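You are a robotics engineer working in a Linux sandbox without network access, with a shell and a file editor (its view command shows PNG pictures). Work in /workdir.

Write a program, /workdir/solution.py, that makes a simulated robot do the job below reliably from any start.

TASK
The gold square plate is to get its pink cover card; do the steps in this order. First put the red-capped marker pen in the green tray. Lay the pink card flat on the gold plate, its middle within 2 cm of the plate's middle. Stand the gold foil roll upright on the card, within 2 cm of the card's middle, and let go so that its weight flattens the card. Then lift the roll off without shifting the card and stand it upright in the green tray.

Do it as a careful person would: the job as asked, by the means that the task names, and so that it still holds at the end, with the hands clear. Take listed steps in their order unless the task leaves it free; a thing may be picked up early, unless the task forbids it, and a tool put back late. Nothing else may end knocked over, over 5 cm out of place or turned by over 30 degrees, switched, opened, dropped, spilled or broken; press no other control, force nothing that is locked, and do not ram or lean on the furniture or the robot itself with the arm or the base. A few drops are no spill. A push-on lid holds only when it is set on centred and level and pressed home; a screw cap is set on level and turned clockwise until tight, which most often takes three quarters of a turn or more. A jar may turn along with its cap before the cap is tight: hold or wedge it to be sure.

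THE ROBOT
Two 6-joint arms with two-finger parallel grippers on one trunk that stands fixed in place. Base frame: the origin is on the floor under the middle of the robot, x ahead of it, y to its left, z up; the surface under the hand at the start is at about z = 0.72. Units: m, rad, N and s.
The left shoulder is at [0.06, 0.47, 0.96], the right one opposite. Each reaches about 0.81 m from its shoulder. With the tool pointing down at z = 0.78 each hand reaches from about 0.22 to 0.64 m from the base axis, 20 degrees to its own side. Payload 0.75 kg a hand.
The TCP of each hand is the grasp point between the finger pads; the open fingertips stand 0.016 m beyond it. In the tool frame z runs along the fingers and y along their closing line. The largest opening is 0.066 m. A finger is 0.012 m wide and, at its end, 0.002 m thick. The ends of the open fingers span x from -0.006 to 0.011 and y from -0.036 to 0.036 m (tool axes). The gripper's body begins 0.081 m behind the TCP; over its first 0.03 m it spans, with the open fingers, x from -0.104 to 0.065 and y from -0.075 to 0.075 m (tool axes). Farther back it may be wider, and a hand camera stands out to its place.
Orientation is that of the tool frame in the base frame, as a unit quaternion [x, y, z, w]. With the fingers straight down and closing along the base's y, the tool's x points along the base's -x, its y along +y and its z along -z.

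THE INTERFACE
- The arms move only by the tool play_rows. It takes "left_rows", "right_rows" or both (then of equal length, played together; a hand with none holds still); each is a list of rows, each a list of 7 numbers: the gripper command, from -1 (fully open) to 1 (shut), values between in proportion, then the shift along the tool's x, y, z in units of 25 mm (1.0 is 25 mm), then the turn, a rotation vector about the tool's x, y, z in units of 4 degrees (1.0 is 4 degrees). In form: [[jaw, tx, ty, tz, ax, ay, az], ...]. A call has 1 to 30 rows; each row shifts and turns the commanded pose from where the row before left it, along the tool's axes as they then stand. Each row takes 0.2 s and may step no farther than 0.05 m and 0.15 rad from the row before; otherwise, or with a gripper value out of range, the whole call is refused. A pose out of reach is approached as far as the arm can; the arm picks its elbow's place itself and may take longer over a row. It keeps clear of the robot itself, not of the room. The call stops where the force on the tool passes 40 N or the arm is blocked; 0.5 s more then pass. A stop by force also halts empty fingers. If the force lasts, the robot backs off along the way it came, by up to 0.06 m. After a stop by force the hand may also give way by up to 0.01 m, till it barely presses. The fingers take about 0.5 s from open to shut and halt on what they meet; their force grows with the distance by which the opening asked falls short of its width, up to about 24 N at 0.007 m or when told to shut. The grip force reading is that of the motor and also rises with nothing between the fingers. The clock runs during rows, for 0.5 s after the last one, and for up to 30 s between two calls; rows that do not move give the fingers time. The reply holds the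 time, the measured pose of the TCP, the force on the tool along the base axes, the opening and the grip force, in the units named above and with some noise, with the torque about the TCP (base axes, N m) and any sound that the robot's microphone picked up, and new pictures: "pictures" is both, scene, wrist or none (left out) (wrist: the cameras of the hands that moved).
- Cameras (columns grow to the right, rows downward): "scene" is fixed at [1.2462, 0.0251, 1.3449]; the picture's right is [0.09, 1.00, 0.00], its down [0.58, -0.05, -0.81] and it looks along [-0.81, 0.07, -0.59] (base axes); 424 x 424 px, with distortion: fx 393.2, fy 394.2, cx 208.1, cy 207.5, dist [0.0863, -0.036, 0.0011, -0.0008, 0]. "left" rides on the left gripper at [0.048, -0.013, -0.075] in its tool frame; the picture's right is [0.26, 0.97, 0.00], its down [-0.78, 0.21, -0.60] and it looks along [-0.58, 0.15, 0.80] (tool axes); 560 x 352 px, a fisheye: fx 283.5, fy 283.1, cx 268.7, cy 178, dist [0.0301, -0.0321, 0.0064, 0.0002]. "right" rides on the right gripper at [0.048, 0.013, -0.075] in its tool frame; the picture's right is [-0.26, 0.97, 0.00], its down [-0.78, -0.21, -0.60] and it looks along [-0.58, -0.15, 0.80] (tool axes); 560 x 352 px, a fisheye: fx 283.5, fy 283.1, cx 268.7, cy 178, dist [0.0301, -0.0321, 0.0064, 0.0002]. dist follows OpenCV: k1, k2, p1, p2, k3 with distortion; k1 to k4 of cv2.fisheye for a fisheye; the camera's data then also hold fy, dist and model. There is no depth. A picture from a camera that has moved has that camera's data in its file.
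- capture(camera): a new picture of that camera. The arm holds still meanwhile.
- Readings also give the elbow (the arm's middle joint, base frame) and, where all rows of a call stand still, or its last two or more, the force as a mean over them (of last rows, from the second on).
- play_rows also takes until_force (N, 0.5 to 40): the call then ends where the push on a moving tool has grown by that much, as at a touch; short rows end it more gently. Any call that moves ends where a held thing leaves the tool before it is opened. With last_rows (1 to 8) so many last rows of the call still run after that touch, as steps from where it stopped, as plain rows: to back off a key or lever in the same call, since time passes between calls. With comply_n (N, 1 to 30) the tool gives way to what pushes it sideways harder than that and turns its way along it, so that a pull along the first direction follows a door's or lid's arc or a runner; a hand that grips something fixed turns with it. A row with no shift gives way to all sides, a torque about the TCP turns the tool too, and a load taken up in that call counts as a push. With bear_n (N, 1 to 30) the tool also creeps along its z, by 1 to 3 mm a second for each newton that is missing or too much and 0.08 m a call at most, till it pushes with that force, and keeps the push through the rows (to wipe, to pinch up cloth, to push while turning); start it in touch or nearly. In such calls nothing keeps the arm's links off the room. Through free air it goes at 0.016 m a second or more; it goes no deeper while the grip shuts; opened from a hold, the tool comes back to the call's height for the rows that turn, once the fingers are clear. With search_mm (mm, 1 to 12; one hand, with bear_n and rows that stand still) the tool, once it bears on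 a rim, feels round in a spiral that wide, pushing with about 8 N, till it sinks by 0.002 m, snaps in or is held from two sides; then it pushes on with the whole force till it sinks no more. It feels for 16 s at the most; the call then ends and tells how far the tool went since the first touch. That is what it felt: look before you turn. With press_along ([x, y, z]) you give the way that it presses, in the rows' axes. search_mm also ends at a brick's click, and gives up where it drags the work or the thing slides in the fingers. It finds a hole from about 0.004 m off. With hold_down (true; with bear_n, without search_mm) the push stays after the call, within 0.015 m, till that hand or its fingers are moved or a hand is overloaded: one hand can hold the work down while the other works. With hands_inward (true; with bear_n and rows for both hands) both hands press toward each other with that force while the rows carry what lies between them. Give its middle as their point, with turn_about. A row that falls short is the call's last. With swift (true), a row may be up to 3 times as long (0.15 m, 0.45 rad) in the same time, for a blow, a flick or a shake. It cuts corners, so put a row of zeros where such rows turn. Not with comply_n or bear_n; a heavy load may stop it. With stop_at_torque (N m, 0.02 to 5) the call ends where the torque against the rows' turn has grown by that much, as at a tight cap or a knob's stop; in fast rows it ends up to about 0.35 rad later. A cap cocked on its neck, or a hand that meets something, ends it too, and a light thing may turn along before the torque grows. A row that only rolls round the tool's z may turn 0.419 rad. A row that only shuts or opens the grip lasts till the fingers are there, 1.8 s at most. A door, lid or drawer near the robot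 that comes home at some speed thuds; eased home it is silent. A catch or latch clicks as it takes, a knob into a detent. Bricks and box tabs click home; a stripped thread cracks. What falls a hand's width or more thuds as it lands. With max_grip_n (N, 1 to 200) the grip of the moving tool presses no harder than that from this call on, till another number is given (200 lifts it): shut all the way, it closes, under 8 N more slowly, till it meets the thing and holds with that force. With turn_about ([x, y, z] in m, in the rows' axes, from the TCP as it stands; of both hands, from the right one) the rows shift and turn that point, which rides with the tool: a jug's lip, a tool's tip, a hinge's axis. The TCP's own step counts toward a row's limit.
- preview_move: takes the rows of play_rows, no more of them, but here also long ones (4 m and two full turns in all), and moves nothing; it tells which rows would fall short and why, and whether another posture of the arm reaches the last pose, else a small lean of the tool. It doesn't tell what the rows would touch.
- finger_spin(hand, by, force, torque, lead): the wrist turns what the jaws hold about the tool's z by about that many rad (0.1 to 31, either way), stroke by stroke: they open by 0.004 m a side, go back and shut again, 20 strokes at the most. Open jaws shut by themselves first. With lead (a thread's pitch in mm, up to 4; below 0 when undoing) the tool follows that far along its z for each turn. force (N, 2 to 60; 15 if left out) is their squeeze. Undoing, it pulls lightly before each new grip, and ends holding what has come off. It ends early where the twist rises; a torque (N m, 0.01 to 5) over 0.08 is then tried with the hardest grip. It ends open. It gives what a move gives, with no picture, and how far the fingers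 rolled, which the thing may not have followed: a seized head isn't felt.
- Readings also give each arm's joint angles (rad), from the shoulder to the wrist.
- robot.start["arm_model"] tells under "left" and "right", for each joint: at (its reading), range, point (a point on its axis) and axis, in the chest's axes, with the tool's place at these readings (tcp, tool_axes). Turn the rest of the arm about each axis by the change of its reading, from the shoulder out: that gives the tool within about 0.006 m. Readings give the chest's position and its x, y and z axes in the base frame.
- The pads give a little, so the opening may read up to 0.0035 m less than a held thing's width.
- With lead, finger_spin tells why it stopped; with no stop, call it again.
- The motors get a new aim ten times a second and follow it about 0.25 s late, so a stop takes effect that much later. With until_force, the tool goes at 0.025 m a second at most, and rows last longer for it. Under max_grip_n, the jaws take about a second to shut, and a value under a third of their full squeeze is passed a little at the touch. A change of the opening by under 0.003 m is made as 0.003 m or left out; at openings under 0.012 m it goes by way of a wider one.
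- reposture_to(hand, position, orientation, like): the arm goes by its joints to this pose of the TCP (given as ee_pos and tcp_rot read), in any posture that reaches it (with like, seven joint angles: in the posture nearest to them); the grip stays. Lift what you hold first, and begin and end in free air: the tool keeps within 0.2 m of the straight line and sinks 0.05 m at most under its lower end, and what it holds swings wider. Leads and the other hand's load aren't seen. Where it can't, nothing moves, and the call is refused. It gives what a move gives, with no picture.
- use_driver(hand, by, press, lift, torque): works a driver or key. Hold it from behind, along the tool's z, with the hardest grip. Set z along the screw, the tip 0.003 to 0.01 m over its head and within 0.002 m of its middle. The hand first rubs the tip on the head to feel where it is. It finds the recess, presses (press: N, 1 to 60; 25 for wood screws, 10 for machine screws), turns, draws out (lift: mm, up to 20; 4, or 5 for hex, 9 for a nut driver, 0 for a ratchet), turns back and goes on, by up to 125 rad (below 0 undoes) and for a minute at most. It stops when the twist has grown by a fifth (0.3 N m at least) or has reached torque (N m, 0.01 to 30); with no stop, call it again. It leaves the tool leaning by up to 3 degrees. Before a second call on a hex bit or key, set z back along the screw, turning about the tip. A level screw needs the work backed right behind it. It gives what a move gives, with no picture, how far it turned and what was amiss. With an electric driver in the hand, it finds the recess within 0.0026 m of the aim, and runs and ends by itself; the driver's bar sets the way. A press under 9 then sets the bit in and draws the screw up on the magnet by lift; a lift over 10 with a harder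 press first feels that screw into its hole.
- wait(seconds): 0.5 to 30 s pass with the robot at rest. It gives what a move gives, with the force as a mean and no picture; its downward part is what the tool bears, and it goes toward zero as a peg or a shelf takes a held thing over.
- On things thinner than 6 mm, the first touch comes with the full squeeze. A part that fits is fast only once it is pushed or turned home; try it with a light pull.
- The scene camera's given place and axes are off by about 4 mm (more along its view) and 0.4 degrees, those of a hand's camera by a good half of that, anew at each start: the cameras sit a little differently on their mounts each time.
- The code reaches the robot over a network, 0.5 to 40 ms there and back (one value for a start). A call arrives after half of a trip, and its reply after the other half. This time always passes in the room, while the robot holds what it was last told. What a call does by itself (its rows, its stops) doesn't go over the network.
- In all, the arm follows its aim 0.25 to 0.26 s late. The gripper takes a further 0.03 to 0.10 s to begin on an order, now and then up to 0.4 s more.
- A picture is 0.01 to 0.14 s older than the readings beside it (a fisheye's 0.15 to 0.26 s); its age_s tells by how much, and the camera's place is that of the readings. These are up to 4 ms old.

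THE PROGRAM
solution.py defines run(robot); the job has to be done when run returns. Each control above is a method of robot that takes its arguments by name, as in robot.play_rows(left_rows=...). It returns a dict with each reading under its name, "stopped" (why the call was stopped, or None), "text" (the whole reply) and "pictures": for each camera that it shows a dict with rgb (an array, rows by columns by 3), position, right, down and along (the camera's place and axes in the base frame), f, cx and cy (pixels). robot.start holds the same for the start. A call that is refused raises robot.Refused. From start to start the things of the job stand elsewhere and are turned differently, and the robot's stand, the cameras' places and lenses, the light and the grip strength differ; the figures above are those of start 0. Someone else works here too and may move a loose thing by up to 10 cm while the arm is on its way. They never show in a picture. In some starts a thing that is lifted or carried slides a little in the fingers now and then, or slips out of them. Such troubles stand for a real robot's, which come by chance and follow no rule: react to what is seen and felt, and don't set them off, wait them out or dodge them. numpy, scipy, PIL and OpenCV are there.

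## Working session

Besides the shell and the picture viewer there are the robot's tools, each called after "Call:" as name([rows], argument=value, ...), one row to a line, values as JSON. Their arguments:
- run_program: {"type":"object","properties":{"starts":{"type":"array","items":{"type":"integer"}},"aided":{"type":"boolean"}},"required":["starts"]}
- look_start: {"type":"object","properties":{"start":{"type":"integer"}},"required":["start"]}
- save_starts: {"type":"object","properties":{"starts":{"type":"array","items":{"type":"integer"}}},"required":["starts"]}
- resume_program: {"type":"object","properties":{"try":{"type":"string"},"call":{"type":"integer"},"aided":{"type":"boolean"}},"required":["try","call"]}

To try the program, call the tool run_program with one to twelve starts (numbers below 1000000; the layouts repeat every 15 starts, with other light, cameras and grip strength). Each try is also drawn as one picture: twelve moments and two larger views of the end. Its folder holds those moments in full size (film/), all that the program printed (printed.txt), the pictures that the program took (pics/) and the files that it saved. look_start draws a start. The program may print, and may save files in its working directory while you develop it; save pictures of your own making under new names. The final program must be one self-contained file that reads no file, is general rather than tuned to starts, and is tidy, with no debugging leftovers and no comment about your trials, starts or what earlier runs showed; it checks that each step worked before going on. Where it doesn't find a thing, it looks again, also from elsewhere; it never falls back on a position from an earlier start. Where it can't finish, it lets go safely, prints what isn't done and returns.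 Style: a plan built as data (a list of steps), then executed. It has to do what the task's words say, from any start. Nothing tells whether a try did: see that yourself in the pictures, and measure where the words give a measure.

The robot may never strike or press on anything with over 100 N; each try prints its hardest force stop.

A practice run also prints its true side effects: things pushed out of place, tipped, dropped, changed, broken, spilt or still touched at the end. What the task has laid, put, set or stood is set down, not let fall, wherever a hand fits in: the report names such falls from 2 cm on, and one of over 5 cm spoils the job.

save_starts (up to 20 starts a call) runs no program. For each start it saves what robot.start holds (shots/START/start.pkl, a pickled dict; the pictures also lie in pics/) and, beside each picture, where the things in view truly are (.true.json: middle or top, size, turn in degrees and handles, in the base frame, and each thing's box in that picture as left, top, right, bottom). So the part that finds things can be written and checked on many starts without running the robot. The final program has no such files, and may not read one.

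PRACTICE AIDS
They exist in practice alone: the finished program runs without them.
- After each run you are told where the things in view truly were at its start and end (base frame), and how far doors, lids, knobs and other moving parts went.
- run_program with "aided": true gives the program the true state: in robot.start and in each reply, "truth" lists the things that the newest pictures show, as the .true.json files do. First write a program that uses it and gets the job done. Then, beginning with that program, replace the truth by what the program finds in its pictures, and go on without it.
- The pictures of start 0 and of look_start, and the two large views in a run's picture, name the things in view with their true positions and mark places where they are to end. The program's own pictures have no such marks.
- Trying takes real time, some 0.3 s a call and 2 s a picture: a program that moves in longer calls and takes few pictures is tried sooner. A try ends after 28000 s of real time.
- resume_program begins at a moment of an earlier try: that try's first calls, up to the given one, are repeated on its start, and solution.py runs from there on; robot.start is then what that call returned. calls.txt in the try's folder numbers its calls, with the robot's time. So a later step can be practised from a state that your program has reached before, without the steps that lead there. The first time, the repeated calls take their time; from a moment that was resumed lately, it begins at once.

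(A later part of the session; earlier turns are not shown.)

```bash
cd /workdir && ls && wc -l src/*.py && cat src/a_geometry.py
```

```text
dev
pics
runs
shots
solution.py
src
start0
  248 src/a_geometry.py
  404 src/b_vision.py
  229 src/c_arm.py
  256 src/d_planner.py
  288 src/e_job.py
 1425 total
"""Cover the gold plate with the pink card, press it with the foil roll, and tidy pen and roll into the tray.

The scene camera keeps a model of where the things are. Before each grip and each release the hand's
own camera finds where the fingers truly are in that model. The job itself is PLAN, at the end.
"""
import itertools
from collections import namedtuple
from functools import partial

import cv2
import numpy as np
from scipy.spatial import ConvexHull, KDTree
from scipy.spatial.transform import Rotation

# ---------------------------------------------------------------- geometry

TABLE = 0.72
UP = np.array([0.0, 0.0, 1.0])
deg = np.radians


class Trouble(Exception):
    """A step did not go as it should; the robot looks again and tries anew."""


class Pose:
    """A place p and a rotation matrix R, or a whole array of them."""

    def __init__(self, p=(0, 0, 0), R=np.eye(3)):
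        self.p, self.R = np.array(p, float), np.array(R, float)

    def __matmul__(self, other):
        return Pose(self.p + (self.R @ other.p[..., None])[..., 0], self.R @ other.R)

    def __getitem__(self, index):
        return Pose(self.p[index], self.R[index])

    def inv(self):
        return Pose(-self.p @ self.R, self.R.T)

    def place(self, points):
        return points @ np.swapaxes(self.R, -1, -2) + self.p[..., None, :]

    def local(self, points):
        return (points - self.p) @ self.R

    def moved(self, shift, turn=None):
        """Shifted, and turned about its own origin, both along the outer axes."""
        return Pose(self.p + shift, self.R if turn is None else rotation(turn) @ self.R)

    def offset(self, other):
        """The shift and the turn, as six numbers, that take the other pose to this one."""
        return np.r_[self.p - other.p, Rotation.from_matrix(self.R @ other.R.T).as_rotvec()]

    def near(self, other, shift, turn):
        offset = self.offset(other)
        return norm(offset[:3]) < shift and norm(offset[3:]) < turn

    @property
    def yaw(self):
        return bearing(self.R[..., 0])


def rotation(vector):
    return cv2.Rodrigues(np.array(vector, float))[0]


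def about(axis, angle):
    i, j = (axis + 1) % 3, (axis + 2) % 3
    R = np.zeros(np.shape(angle) + (3, 3))
    R[..., axis, axis] = 1
    R[..., i, i] = R[..., j, j] = np.cos(angle)
    R[..., j, i], R[..., i, j] = np.sin(angle), -np.sin(angle)
    return R


rot_x, rot_y, rot_z = (partial(about, axis) for axis in range(3))


def pointing(heading, dip, roll=0.0):
    """Tool axes: fingers toward the heading, dipped below level; at roll 0 they close level, camera below."""
    return rot_z(heading) @ rot_y(np.pi / 2 + dip) @ rot_z(roll)


def norm(vectors):
    return np.linalg.norm(vectors, axis=-1)


def unit(vectors):
    return vectors / np.maximum(norm(vectors), 1e-12)[..., None]


def bearing(vectors):
    return np.arctan2(vectors[..., 1], vectors[..., 0])


def apart(a, b):
    """Distance between points as seen from above."""
    return norm(a[..., :2] - b[..., :2])


def excess(value, start, scale):
    """A cost that is nil up to start and reaches 1 a scale farther on; a scale below 0 counts downward."""
    return np.maximum((value - start) / scale, 0) ** 2


def block(*axes):
    """All combinations of the given values, one to a row."""
    return np.array(list(itertools.product(*axes)), float).reshape(-1, len(axes))


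def rounded(length, width, corner, z):
    """Points round a level rectangle with round corners."""
    angles = np.concatenate([np.linspace(k, k + 1, 4) * np.pi / 2 for k in range(4)])
    signs = np.repeat([[1, 1], [-1, 1], [-1, -1], [1, -1]], 4, axis=0)
    xy = signs * [length / 2 - corner, width / 2 - corner] + corner * np.c_[np.cos(angles), np.sin(angles)]
    return np.c_[xy, np.full(len(xy), z)]


def turned(profile, sides=24):
    """Points on a body turned about z, from (z, radius) pairs."""
    angles = np.arange(sides) * 2 * np.pi / sides
    return np.vstack([np.c_[r * np.cos(angles), r * np.sin(angles), np.full(sides, z)] for z, r in profile])


# ---------------------------------------------------------------- the things

GREY = 0
COLOURS = PINK, GOLD, GREEN, RED, WHITE = range(1, 6)

# half: half of the size; parts: convex pieces with their colours; yaws: the turns that look different.
Shape = namedtuple('Shape', 'half parts yaws saturation')
SHAPES = {
    'tray': Shape(np.array([0.125, 0.090, 0.0175]),
                  [(GREEN, np.vstack([rounded(0.250, 0.180, 0.015, 0.0175), rounded(0.250, 0.180, 0.015, 0.0145),
                                      rounded(0.230, 0.160, 0.010, -0.0175)]))],
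                  deg([0, 45, 90, 135]), (0.2, 1.0)),
    'card': Shape(np.array([0.0635, 0.038, 0.001]),
                  [(PINK, block((-0.0635, 0.0635), (-0.038, 0.038), (-0.0008, 0.0008)))],
                  deg([0, 45, 90, 135]), (0.1, 1.0)),
    'roll': Shape(np.array([0.028, 0.028, 0.0415]),
                  [(GOLD, turned([(-0.0405, 0.028), (0.0405, 0.028)]))],
                  deg([0]), (0.56, 1.0)),
    'plate': Shape(np.array([0.043, 0.043, 0.0045]),
                   [(GOLD, np.vstack([rounded(0.086, 0.086, 0.004, -0.0045), rounded(0.086, 0.086, 0.004, 0.002),
                                      rounded(0.082, 0.082, 0.003, 0.0045)]))],
                   deg([0, 30, 60]), (0.1, 0.62)),
    'pen': Shape(np.array([0.0675, 0.009, 0.009]),
                 [(RED, np.vstack([turned([(0.0203, 0.009), (0.0633, 0.009), (0.0675, 0.007)], 16)[:, [2, 0, 1]],
                                   block((0.024, 0.061), [-0.0106], (-0.002, 0.002))])),
                  (RED, turned([(-0.0675, 0.008), (-0.060, 0.0086)], 16)[:, [2, 0, 1]]),
                  (WHITE, turned([(-0.060, 0.0086), (0.0183, 0.0086)], 16)[:, [2, 0, 1]])],
                 deg(range(0, 360, 45)), (0.0, 1.0)),
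}
BODY = {name: np.vstack([points for _, points in shape.parts]) for name, shape in SHAPES.items()}
SURFACE = {'pen': turned([(along, 0.009) for along in np.linspace(-0.0675, 0.0675, 10)], 4)[:, [2, 0, 1]],
           'card': block(np.linspace(-0.0635, 0.0635, 7), np.linspace(-0.038, 0.038, 5), [0]),
           'roll': turned([(along, 0.028) for along in np.linspace(-0.0415, 0.0415, 4)], 12)}
AXIS = {'pen': 0, 'roll': 2}
ROLL_TOP = TABLE + 2 * SHAPES['roll'].half[2]
TRAY_FLOOR = TABLE + 0.004
TRAY_MOUTH = rounded(0.228, 0.158, 0.010, 0.0175)
TRAY_INSIDE = np.array([0.111, 0.076])


def upright(pose):
    return abs(pose.R[2, 2]) > np.cos(deg(10))


def span(name, pose):
    """The heights of a thing's lowest and highest points."""
    half, up = SHAPES[name].half, np.abs(pose.R[2])
    reach = half @ up
    if name in AXIS:
        reach = half[AXIS[name]] * up[AXIS[name]] + half[1] * norm(np.delete(up, AXIS[name]))
    return pose.p[2] - reach, pose.p[2] + reach


def gap(name, pose, points):
    """Distance of points from a thing; below zero inside it. The tray counts as its four walls."""
    local, half = np.abs(pose.local(points)), SHAPES[name].half
    beyond = local - half
    if name == 'roll':
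        beyond[..., 0], beyond[..., 1] = norm(local[..., :2]) - half[0], -1
    if name == 'tray':
        inner = (TRAY_INSIDE - local[..., :2]).min(-1)
        beyond[..., 0] = np.where(inner > 0, inner, beyond[..., 0])
    return norm(np.maximum(beyond, 0)) + np.minimum(beyond.max(-1), 0)


def in_tray(things, points):
    return (np.abs(things['tray'].local(points)[..., :2]) < TRAY_INSIDE + 0.004).all(-1)


def support(name, spot, things):
    """The height of the table, or of what lies on it and would bear a thing whose middle is over that spot."""
    height = TABLE
    bearers = {'card': ('plate',), 'roll': ('plate', 'card'), 'pen': ('plate', 'card')}.get(name, ())
    for other in set(bearers) & set(things):
        if things[other].p[2] < TABLE + 0.02 and gap(other, things[other], np.r_[spot[:2], things[other].p[2]]) < 0:
            height = max(height, span(other, things[other])[1])
    if bearers and 'tray' in things and in_tray(things, spot):
        height = max(height, TRAY_FLOOR)
    return height


def on_roll(name, pose):
    return name == 'card' and abs(pose.p[2] - ROLL_TOP) < 0.005


def roll_under(card, things):
    return gap('card', card, things['roll'].p + SHAPES['roll'].half[2] * UP) < 0.004


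# ---------------------------------------------------------------- the hand's shape, in the tool frame

OPEN = 0.066
FINGER = np.array([[9.5, 0, 16], [0, 0, 16], [9.5, 2, 16], [0, 2, 16],
                   [21, 4.5, -36], [21, 23, -36], [-24, 6, -52], [-18, 24, -52]]) / 1000
KNUCKLE = np.vstack([block((0.028, -0.010), (0.005, 0.025), (-0.042, -0.056)),
                     block((0.016, -0.030), (0.005, 0.030), (-0.056, -0.081))])
HAND_BODY = [block((-0.028, 0.028), (-0.075, -0.04, 0.0, 0.04, 0.075), (-0.081, -0.111)),
             block((0.030, 0.068), (-0.03, 0.0, 0.03), (-0.075, -0.115)),
             block((-0.060, -0.104), (-0.025, 0.025), (-0.081, -0.130)),
             block((-0.038, 0.038), (-0.038, 0.038), (-0.12, -0.16, -0.20, -0.23))]
# Straight edges of an open finger, by which a hand's camera finds how it sits on its mount.
FINGER_EDGES = np.array([[[-0.2, 32.7, 15.1], [-19.3, 37.9, -38.9]], [[8.6, 35.2, 16.7], [17.3, 52.0, -25.1]],
                         [[9.6, 32.8, 15.0], [0.8, 32.6, 14.8]], [[3.2, 35.0, -4.5], [9.8, 37.2, -34.0]]]) / 1000


def finger_parts(opening):
    return [(part + [0, opening / 2, 0]) * [1, side, 1] for side in (1, -1) for part in (FINGER, KNUCKLE)]


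def filled(corners):
    """A convex part's corners with the points midway between them."""
    return np.unique((corners[:, None] + corners).reshape(-1, 3) / 2, axis=0)


def finger_points(opening):
    points = np.vstack([filled(FINGER), KNUCKLE]) + [0, opening / 2, 0]
    return np.vstack([points, points * [1, -1, 1]])


BODY_POINTS = np.vstack(HAND_BODY)
PAD = np.array([0.004, 0.0, 0.008])
```

```bash
cd /workdir && cat src/b_vision.py
```

```text
# ---------------------------------------------------------------- pictures

def sample(image, uv):
    """The image's values at sub-pixel places given as (rows, columns, 2)."""
    return cv2.remap(image, uv.astype(np.float32), None, cv2.INTER_LINEAR, borderMode=cv2.BORDER_REPLICATE)


def grown(mask, pixels):
    disc = cv2.getStructuringElement(cv2.MORPH_ELLIPSE, (2 * pixels + 1, 2 * pixels + 1))
    return cv2.dilate(mask.astype(np.uint8), disc) > 0


def opened(mask, pixels):
    """A mask without its thin parts."""
    return grown(~grown(~mask, pixels), pixels)


def distance_to(mask):
    return cv2.distanceTransform((~mask).astype(np.uint8), cv2.DIST_L2, 3)


def linked(mask, seeds):
    """The blobs of a mask that meet the seeds."""
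    _, blobs = cv2.connectedComponents(mask.astype(np.uint8))
    return mask & np.isin(blobs, blobs[seeds])


def in_work_area(points):
    return (points[..., 0] > 0.1) & (points[..., 0] < 0.95) & (np.abs(points[..., 1]) < 1.0)


class Lens:
    """Turns pixels into rays of the camera's own frame, and back."""

    def __init__(self, picture):
        self.fisheye = picture['model'] == 'fisheye'
        self.f, self.dist = picture['f'], np.array(picture['dist'], float)
        self.K = np.array([[self.f, 0, picture['cx']], [0, picture['fy'], picture['cy']], [0, 0, 1]])
        self.shape = picture['rgb'].shape[:2]

    def rays(self, uv):
        undistort = cv2.fisheye.undistortPoints if self.fisheye else cv2.undistortPoints
        xy = undistort(np.array(uv, float).reshape(-1, 1, 2), self.K, self.dist)[:, 0]
        return unit(np.c_[xy, np.ones(len(xy))])

    def pixels(self, points):
        k, off_axis = self.dist, np.maximum(np.hypot(points[:, 0], points[:, 1]), 1e-9)
        angle = np.arctan2(off_axis, points[:, 2])
        if self.fisheye:
            a2 = np.minimum(angle, 1.3) ** 2
            xy = points[:, :2] * (angle * (1 + a2 * np.polyval(k[3::-1], a2)) / off_axis)[:, None]
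        else:
            xy = points[:, :2] * (np.tan(np.minimum(angle, 1.3)) / off_axis)[:, None]
            x, y = np.clip(xy, -0.8, 0.8).T
            r2 = x * x + y * y
            xy = xy * (1 + k[0] * r2 + k[1] * r2 ** 2)[:, None] + np.c_[
                2 * k[2] * x * y + k[3] * (r2 + 2 * x * x), k[2] * (r2 + 2 * y * y) + 2 * k[3] * x * y]
        return xy @ self.K[:2, :2] + self.K[:2, 2]


def silhouette(points):
    """The corners, in order, of a convex body's outline as seen from the origin."""
    directions = unit(points)
    pole = unit(directions.mean(0))
    for _ in range(20):
        lean = directions @ pole
        if lean.min() > 0.1:
            break
        pole = unit(pole + 0.2 * directions[lean.argmin()])
    across = unit(np.cross(pole, [0.6, 0.8, 0.01]))
    flat = directions @ np.c_[across, np.cross(pole, across)] / np.maximum(directions @ pole, 0.02)[:, None]
    return points[cv2.convexHull(flat.astype(np.float32), returnPoints=False)[:, 0]]


def facing_end(roll, camera):
    """The roll's end that is turned to the camera: glare can take its colour away."""
    return turned([(0.0405 * np.sign(roll.local(camera.p)[2]), 0.0262)])


def picture_pose(picture):
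    return Pose(picture['position'], np.array([picture['right'], picture['down'], picture['along']]).T)


Outline = namedtuple('Outline', 'rays normals beside')


class View:
    """A picture sorted into the things' colours. A hand's view has a mount: its pose in the tool frame."""

    def __init__(self, picture, camera, blockers, mount=None):
        self.lens, self.camera, self.mount = Lens(picture), camera, mount
        rows, columns = np.indices(self.lens.shape)
        self.hidden = grown(self.mask(blockers, camera), 5)
        self.hidden[[0, 1, -2, -1]] = self.hidden[:, [0, 1, -2, -1]] = True
        if self.lens.fisheye:
            self.hidden |= np.hypot(columns - picture['cx'], rows - picture['cy']) > 1.07 * self.lens.f
        rgb = cv2.GaussianBlur(picture['rgb'].astype(np.float32), (0, 0), 0.7)
        self.rgb = rgb / self.table_colour(rgb, np.c_[columns[::8, ::8].ravel(), rows[::8, ::8].ravel()])
        self.labels, self.saturation = self.sort_colours()
        self.outlines = {colour: self.trace(colour) for colour in COLOURS}

    def mask(self, bodies, camera):
        """The pixels that convex bodies cover."""
        mask = np.zeros(self.lens.shape, np.uint8)
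        for body in bodies:
            corners = silhouette(camera.local(body))
            edges = np.linspace(corners, np.roll(corners, -1, 0), 6, endpoint=False, axis=1).reshape(-1, 3)
            if (unit(edges)[:, 2] > 0.3).any():
                cv2.fillPoly(mask, [np.round(self.lens.pixels(edges) * 8).astype(np.int32)], 1, shift=3)
        return mask > 0

    def on_plane(self, uv, height):
        """Where pixels meet a level plane; far away for those that look above it."""
        rays = self.lens.rays(uv) @ self.camera.R.T
        return self.camera.p + rays * ((height - self.camera.p[2]) / np.minimum(rays[:, 2], -1e-3))[:, None]

    def table_colour(self, rgb, uv):
        uv = uv[~self.hidden[uv[:, 1], uv[:, 0]]]
        on_table = in_work_area(self.on_plane(uv, TABLE))
        colours = rgb[uv[:, 1], uv[:, 0]] + 1
        dull = (np.ptp(colours, axis=1) < 0.33 * colours.max(1)) & (colours.max(1) < 200)
        colours = colours[next(keep for keep in (dull & on_table, dull, dull | True) if keep.sum() > 30)]
        brightness = colours.mean(1, keepdims=True)
        return (np.median(colours / brightness, 0) * np.median(brightness)).astype(np.float32)

    def sort_colours(self):
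        hue, saturation, value = cv2.split(cv2.cvtColor(self.rgb, cv2.COLOR_RGB2HSV))
        chroma = saturation * value
        labels = np.zeros(self.lens.shape, np.uint8)
        labels[(hue > 295) & (hue <= 343) & (saturation > 0.17) & (chroma > 0.22)] = PINK
        labels[(hue > 100) & (hue < 175) & (saturation > 0.22) & (chroma > 0.10)] = GREEN
        red = ((hue > 343) | (hue < 13)) & (saturation > 0.38) & (chroma > 0.3)
        labels[red & ~grown(labels == PINK, 1) | red & (saturation > 0.5)] = RED
        gold = (hue > 17) & (hue < 65) & (saturation > np.where(value > 1.6, 0.1, 0.22)) & (chroma > 0.20)
        labels[gold] = GOLD
        # Foil turns olive in the tray and red on the card, and the cap orange: such hues go with the nearest pure one.
        warm, thin = ((hue > 343) | (hue < 108)) & (saturation > 0.4) & (chroma > 0.08), 2 if self.mount else 1
        pure_gold = opened(gold & (hue > 26), thin)
        pure_red = opened(red & (saturation > 0.5) & ((hue > 343) | (hue < 5)), thin)
        golden = distance_to(pure_gold) < distance_to(pure_red)
        labels[linked(opened(gold | warm, thin), pure_gold) & golden] = GOLD
        labels[linked(warm | gold, pure_red) & ~golden & ((hue > 343) | (hue < 65))] = RED
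        around = cv2.morphologyEx(value, cv2.MORPH_OPEN, np.ones((71, 71) if self.mount else (19, 19)))
        white = np.isin(labels, (GREY, GOLD)) & (saturation < 0.25) & (value > 1.55 * around) & (value > 1.4)
        labels[linked(white, grown(labels == RED, 6 if self.mount else 3))] = WHITE
        if self.mount:
            labels[(labels == RED) & ~linked(labels == RED, opened(labels == RED, 2))] = GREY
        for colour in COLOURS:
            _, blobs, stats, _ = cv2.connectedComponentsWithStats((labels == colour).astype(np.uint8))
            labels[(labels == colour) & (stats[blobs, cv2.CC_STAT_AREA] < 8)] = GREY
        return labels, saturation

    def trace(self, colour):
        """Sub-pixel points along the sharp outer edges of a colour, with their normals and the pixels beside them."""
        mask = (opened(self.labels == colour, 1) if self.mount else self.labels == colour).astype(np.uint8)
        contours, _ = cv2.findContours(mask, cv2.RETR_EXTERNAL, cv2.CHAIN_APPROX_NONE)
        points = np.vstack([c[::3 if self.mount else 1, 0] for c in contours] + [np.zeros((0, 2), int)])
        points = points[~self.hidden[points[:, 1], points[:, 0]]]
        if len(points) == 0:
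            return None
        cv2.drawContours(mask, contours, -1, 1, -1)
        soft = cv2.GaussianBlur(mask.astype(np.float32), (0, 0), 1.8)
        normals = -unit(np.stack([cv2.Sobel(soft, -1, *d)[points[:, 1], points[:, 0]] for d in ((1, 0), (0, 1))], 1))
        line = points[:, None] + normals[:, None] * np.r_[-7, np.arange(-2.0, 3.01, 0.5), 8][:, None]
        profile = sample(self.rgb, line)
        near, far = (norm(profile[:, i] - profile[:, -1 - i]) for i in (1, 0))
        sharp = (near > 0.55 * far) & (near > 0.1 * norm(profile[:, 1]))
        profile = profile[:, 1:-1] - (colour != WHITE) * 0.8 * profile[:, 1:-1].mean(2, keepdims=True)
        step = profile[:, 0] - profile[:, -1]
        share = np.einsum('nkc,nc->nk', profile - profile[:, -1:], step) / ((step ** 2).sum(1)[:, None] + 1e-9)
        edge = points + normals * (0.5 * np.clip(share, 0, 1).sum(1) - 2.25)[:, None]
        outside = np.clip(np.round(line[sharp, -2]).astype(int), 0, np.array(self.lens.shape[::-1]) - 1)
        rays = self.lens.rays(edge)
        normals = unit(np.cross(self.lens.rays(edge + normals[:, ::-1] * [-1, 1]) - rays, rays))
        return Outline(rays[sharp], normals[sharp], (outside[:, 1], outside[:, 0])) if sharp.any() else None

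    def seen_from(self, poses):
        return self.camera if self.mount is None or 'hand' not in poses else poses['hand'] @ self.mount

    def cover(self, name, poses):
        """The pixels that show something which would hide this thing."""
        camera, own = self.seen_from(poses), poses[name]
        cover = np.zeros(self.lens.shape, bool)
        for other in set(poses) & set(SHAPES) - {name}:
            pose, tints = poses[other], [tint for tint, _ in SHAPES[other].parts if tint != SHAPES[name].parts[0][0]]
            sights = np.array([own.p, pose.p]) - camera.p
            sizes = norm(np.array([SHAPES[name].half, SHAPES[other].half])) / norm(sights)
            if norm(np.subtract(*unit(sights))) > sizes.sum():
                continue
            if other == 'tray' and in_tray(poses, own.p):
                cover |= (self.labels == GREEN) & ~self.mask([pose.place(TRAY_MOUTH)], camera)
            elif pose.p[2] > span(name, own)[1] or (np.diff(norm(sights)) < 0 and own.p[2] < span(other, pose)[1]):
                cover |= np.isin(self.labels, tints) | self.mask([pose.place(BODY[other])], camera)
        return cover

    def evidence(self, name, poses):
        """The share of a thing that should be in sight, and how well the picture bears it out (up to 1)."""
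        camera, pose = self.seen_from(poses), poses[name]
        parts = [(colour, pose.place(points)) for colour, points in SHAPES[name].parts if colour != WHITE
                 or self.mount is None]
        wanted = np.max([colour * self.mask([points], camera) for colour, points in parts], 0)
        inside = wanted != GREY
        if inside.sum() < 20:
            return 0.0, 0.0
        coloured = np.isin(self.labels, [colour for colour, _ in parts])
        covered = self.hidden | grown(self.cover(name, poses), 1)
        if name == 'roll' and self.mount:
            covered |= self.mask([pose.place(facing_end(pose, camera))], camera)
        core = inside & ~grown(~inside, 1) & ~covered
        if core.sum() < 15:
            return 0.0, 0.0
        twin = {'roll': 'plate', 'plate': 'roll'}.get(name)
        if twin in poses:
            covered = covered | grown(self.mask([poses[twin].place(BODY[twin])], camera), 3)
        ring = grown(inside, 5) & ~grown(inside, 2) & ~covered
        match = (self.labels == wanted)[core].mean() - 2 * (coloured[ring].mean() if ring.any() else 0.0)
        lowest, highest = SHAPES[name].saturation
        if (core & coloured).any() and not lowest <= np.median(self.saturation[core & coloured]) <= highest:
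            match -= 0.45
        corners = self.lens.pixels(camera.local(np.vstack([points for _, points in parts])))
        framed = ((corners >= 0) & (corners < self.lens.shape[::-1])).all(1).mean()
        return max(framed, 0.2) * core.sum() / (inside & ~grown(~inside, 1)).sum(), match


def finger_contrast(picture, mount):
    """How sharp the picture is across the open fingers' edges, for each trial shift of the camera's mount."""
    lens = Lens(picture)
    ends = np.vstack([FINGER_EDGES, FINGER_EDGES * [1, -1, 1]])
    counts = np.ceil(np.linalg.norm(ends[:, 1] - ends[:, 0], axis=1) / 0.003).astype(int) + 3
    points = np.vstack([np.linspace(a, b, n + 2)[1:-1] for (a, b), n in zip(ends, counts)])
    along = np.repeat(unit(ends[:, 1] - ends[:, 0]), counts, axis=0)
    uv = lens.pixels(mount.local(points))
    normals = unit(lens.pixels(mount.local(points + 0.001 * along)) - uv)[:, ::-1] * [-1, 1]
    slopes = np.stack([((lens.pixels(mount.local(points - 0.001 * axis)) - uv) * normals).sum(1) / 0.001
                       for axis in np.eye(3)], 1)
    grey = np.log(cv2.GaussianBlur(picture['rgb'].astype(np.float32).mean(2), (0, 0), 1.0) + 12)
    steps = np.arange(-60, 60.1, 0.5)
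    profile = sample(grey, uv[:, None] + normals[:, None] * steps[:, None])
    sharpness = np.sqrt(np.abs(np.gradient(profile, axis=1)) + 0.004)
    index = np.clip(np.round((MOUNT_SHIFTS @ slopes.T - steps[0]) * 2).astype(int), 0, len(steps) - 1)
    return sharpness[np.arange(len(points)), index].mean(1)


MOUNT_SHIFTS = block(*[np.arange(-0.008, 0.0081, 0.0005)] * 3)


# ---------------------------------------------------------------- fitting the model to pictures

SHAPE_ERROR = 0.0006


def slack(shift, lift, tilt, turn):
    """How far a pose may be off, as a covariance: sideways and upward in m, tilted and turned in degrees."""
    return np.diag([shift, shift, lift, deg(tilt), deg(tilt), deg(turn)]) ** 2


def resting_slack(name, pose, shift, turn):
    """A resting thing may only slide and turn; a standing roll looks the same however it is turned."""
    return slack(shift, 1e-5, 0.01, 0.01 if name == 'roll' and upright(pose) else turn)


def match_outline(view, camera, body, outline, side, scale):
    """For outline points: their miss in pixels from a convex body's outline, its normal there and its point.

    The colour lies inside that outline if side is 1, and outside it if side is -1.
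    """
    corners = silhouette(camera.local(body))
    following = np.roll(corners, -1, 0)
    normals = unit(np.cross(corners, following))
    normals *= -np.sign((normals @ corners.mean(0)).sum())
    misses = view.lens.f * outline.rays @ normals.T
    agreement = side * outline.normals @ normals.T
    edge = (misses - 6 * scale * (1 - agreement)).argmax(1)
    each = np.arange(len(edge))
    a, b, normal = corners[edge], following[edge], normals[edge]
    across = np.cross(outline.rays, normal)
    from_a, from_b = (a * across).sum(1), (b * across).sum(1)
    point = a + (b - a) * np.clip(from_a / (from_a - from_b + 1e-12), 0, 1)[:, None]
    miss = misses[each, edge]
    distance = np.maximum(np.abs(miss), misses.max(1)) + np.where(agreement[each, edge] < 0.75, 1e3, 0)
    return miss, distance, normal @ camera.R.T, camera.place(point)


Part = namedtuple('Part', 'name points side usable')
Fit = namedtuple('Fit', 'poses slacks score')


def parts_of_colour(view, colour, poses):
    """The parts that may own a colour's edge points, each with the points at which nothing hides it."""
    parts = [(name, points, 1) for name in poses if name in SHAPES for tint, points in SHAPES[name].parts
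             if tint == colour]
    if colour == GOLD and 'roll' in poses and view.mount:
        parts.append(('roll', facing_end(poses['roll'], view.seen_from(poses)), -1))
    return [Part(*part, ~view.cover(part[0], poses)[view.outlines[colour].beside]) for part in parts]


def fit(views, prior, slacks, scales, held=None, start=None):
    """Move the poses named in slacks, 'hand' among them, till the things' outlines lie on the pictures' edges.

    Scales tell, round by round, how many mm off an edge may be. The held thing rides with the hand, and its
    slack is along the hand's axes. Returns the poses, the slack left in them, and how much they explain.
    """
    poses = dict(start or prior)
    columns = {name: slice(6 * i, 6 * i + 6) for i, name in enumerate(slacks)}
    colours = {tint for name in (SHAPES if 'hand' in slacks else slacks) for tint, _ in SHAPES[name].parts}
    pieces = [(view, view.outlines[colour], parts_of_colour(view, colour, poses))
              for view in views for colour in colours if view.outlines[colour]]
    for scale in scales:
        normal_matrix, gradient, score = np.zeros((6 * len(slacks),) * 2), np.zeros(6 * len(slacks)), 0.0
        for name, spread in slacks.items():
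            expected, axes = prior[name], np.eye(3)
            if name == held:
                expected, axes = poses['hand'] @ prior['hand'].inv() @ expected, poses['hand'].R
            axes, offset = np.kron(np.eye(2), axes), poses[name].offset(expected)
            weight = axes @ np.linalg.inv(spread) @ axes.T
            normal_matrix[columns[name], columns[name]] = weight
            gradient[columns[name]] = weight @ offset
            score -= offset @ weight @ offset
        for view, outline, parts in pieces:
            camera = view.seen_from(poses)
            widths = np.clip([0.001 * scale * view.lens.f / norm(poses[part.name].p - camera.p) for part in parts],
                             2 if view.mount else 1, 40)
            matches = [match_outline(view, camera, poses[part.name].place(part.points), outline, part.side, width)
                       for part, width in zip(parts, widths)]
            owner = np.argmin([distance for _, distance, _, _ in matches], 0) if parts else None
            for i, (part, (miss, distance, normal, point), width) in enumerate(zip(parts, matches, widths)):
                weight = ((owner == i) & part.usable) * np.maximum(1 - (distance / (2.5 * width)) ** 2, 0) ** 2
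                score += weight.sum()
                magnified = view.lens.f / norm(point - camera.p)
                weight *= (12 if view.mount else 3) / (weight.sum() + 25)
                weight /= max(1.0, width / 4) ** 2 + (SHAPE_ERROR * magnified) ** 2
                push = -normal * magnified[:, None]
                jacobian = np.zeros((len(miss), len(gradient)))
                for mover, share in ((part.name, 1), ('hand', (part.name == held) - (view.mount is not None))):
                    if mover in slacks:
                        jacobian[:, columns[mover]] = share * np.c_[push, np.cross(point - poses[mover].p, push)]
                normal_matrix += jacobian.T @ (jacobian * weight[:, None])
                gradient += jacobian.T @ (miss * weight)
        step, hand = -np.linalg.solve(normal_matrix, gradient), poses.get('hand')
        for name in slacks:
            poses[name] = poses[name].moved(step[columns[name]][:3], step[columns[name]][3:])
        if held:
            poses[held] = poses['hand'] @ hand.inv() @ poses[held]
    covariance = np.linalg.inv(normal_matrix)
    return Fit(poses, {name: covariance[part, part] for name, part in columns.items()}, score)


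def set_on(height, name, pose):
    return pose.moved((height - span(name, pose)[0]) * UP)


def rested(view, name, pose, things, height=None):
    """Fit a thing that rests on something, from a guess; returns its pose, share in sight and match."""
    for scales in ((22, 15, 9, 6, 4, 2, 2), (4, 3, 2, 2)):
        pose = set_on(height or support(name, pose.p, things), name, pose)
        pose = fit([view], {**things, name: pose}, {name: resting_slack(name, pose, 0.05, 60)}, scales).poses[name]
    return (pose, *view.evidence(name, {**things, name: pose}))


def search(view, name, things):
    """Look all over a picture for a thing, in each way that it can rest; returns its pose or None."""
    others = {other: pose for other, pose in things.items() if other != name}
    shape = SHAPES[name]
    attitudes = list(rot_z(shape.yaws))
    if name == 'roll':
        attitudes += list(rot_z(deg([0, 45, 90, 135])) @ rot_y(np.pi / 2))
    heights = [None, ROLL_TOP] if name == 'card' else [None]
    mask = view.labels == shape.parts[0][0]
    blobs = [mask]
    if shape.parts[0][0] == GOLD:
        blobs.append(mask & (view.saturation > shape.saturation[0]) & (view.saturation < shape.saturation[1]))
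    if name == 'card':
        blobs.append(grown(mask, int(0.035 * view.lens.f / norm(view.camera.p - [0.5, 0, TABLE]))))
    seeds = []
    for blob in blobs:
        _, _, stats, centres = cv2.connectedComponentsWithStats(blob.astype(np.uint8))
        for area, centre in zip(stats[1:, cv2.CC_STAT_AREA], centres[1:]):
            spot = view.on_plane(centre, TABLE + shape.half[2])[0]
            size = area * (norm(spot - view.camera.p) / view.lens.f) ** 2
            if in_work_area(spot) and size > 0.15 * shape.half[0] * shape.half[1] and all(
                    norm(centre - seed) > 3 for _, seed in seeds):
                seeds.append((size, centre))
    best, best_score = None, 0.0
    for (_, centre), height, R in itertools.product(sorted(seeds, key=lambda s: -s[0])[:6], heights, attitudes):
        spot = view.on_plane(centre, (height or TABLE) + shape.half[2])[0]
        pose, share, match = rested(view, name, Pose(spot - (0.042 * R[:, 0] if name == 'pen' else 0), R), others,
                                    height)
        score = match + 0.2 * share + 0.05 * (pose.R[2, 2] > 0.9)
        borne = height is None or 'roll' not in things or roll_under(pose, things)
        if share > 0.2 and match > 0.65 and score > best_score and borne and in_work_area(pose.p):
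            best, best_score = pose, score
    return best


def clutter(view):
    """The points of the table's plane that the picture does not show to be plain and empty."""
    spots = block(np.arange(0.1, 0.9, 0.005), np.arange(-0.5, 0.5, 0.005), [TABLE])
    shade = np.log(cv2.GaussianBlur(view.rgb, (0, 0), 0.8) + 0.15)
    edges = np.hypot(cv2.Sobel(shade, -1, 1, 0), cv2.Sobel(shade, -1, 0, 1)).max(2) / 8
    busy = (edges > 0.055) | (view.labels != GREY) | view.hidden
    uv = view.lens.pixels(view.camera.local(spots)).reshape(-1, 200, 2)
    return spots[sample(busy.astype(np.float32), uv).ravel() > 0.3]
```

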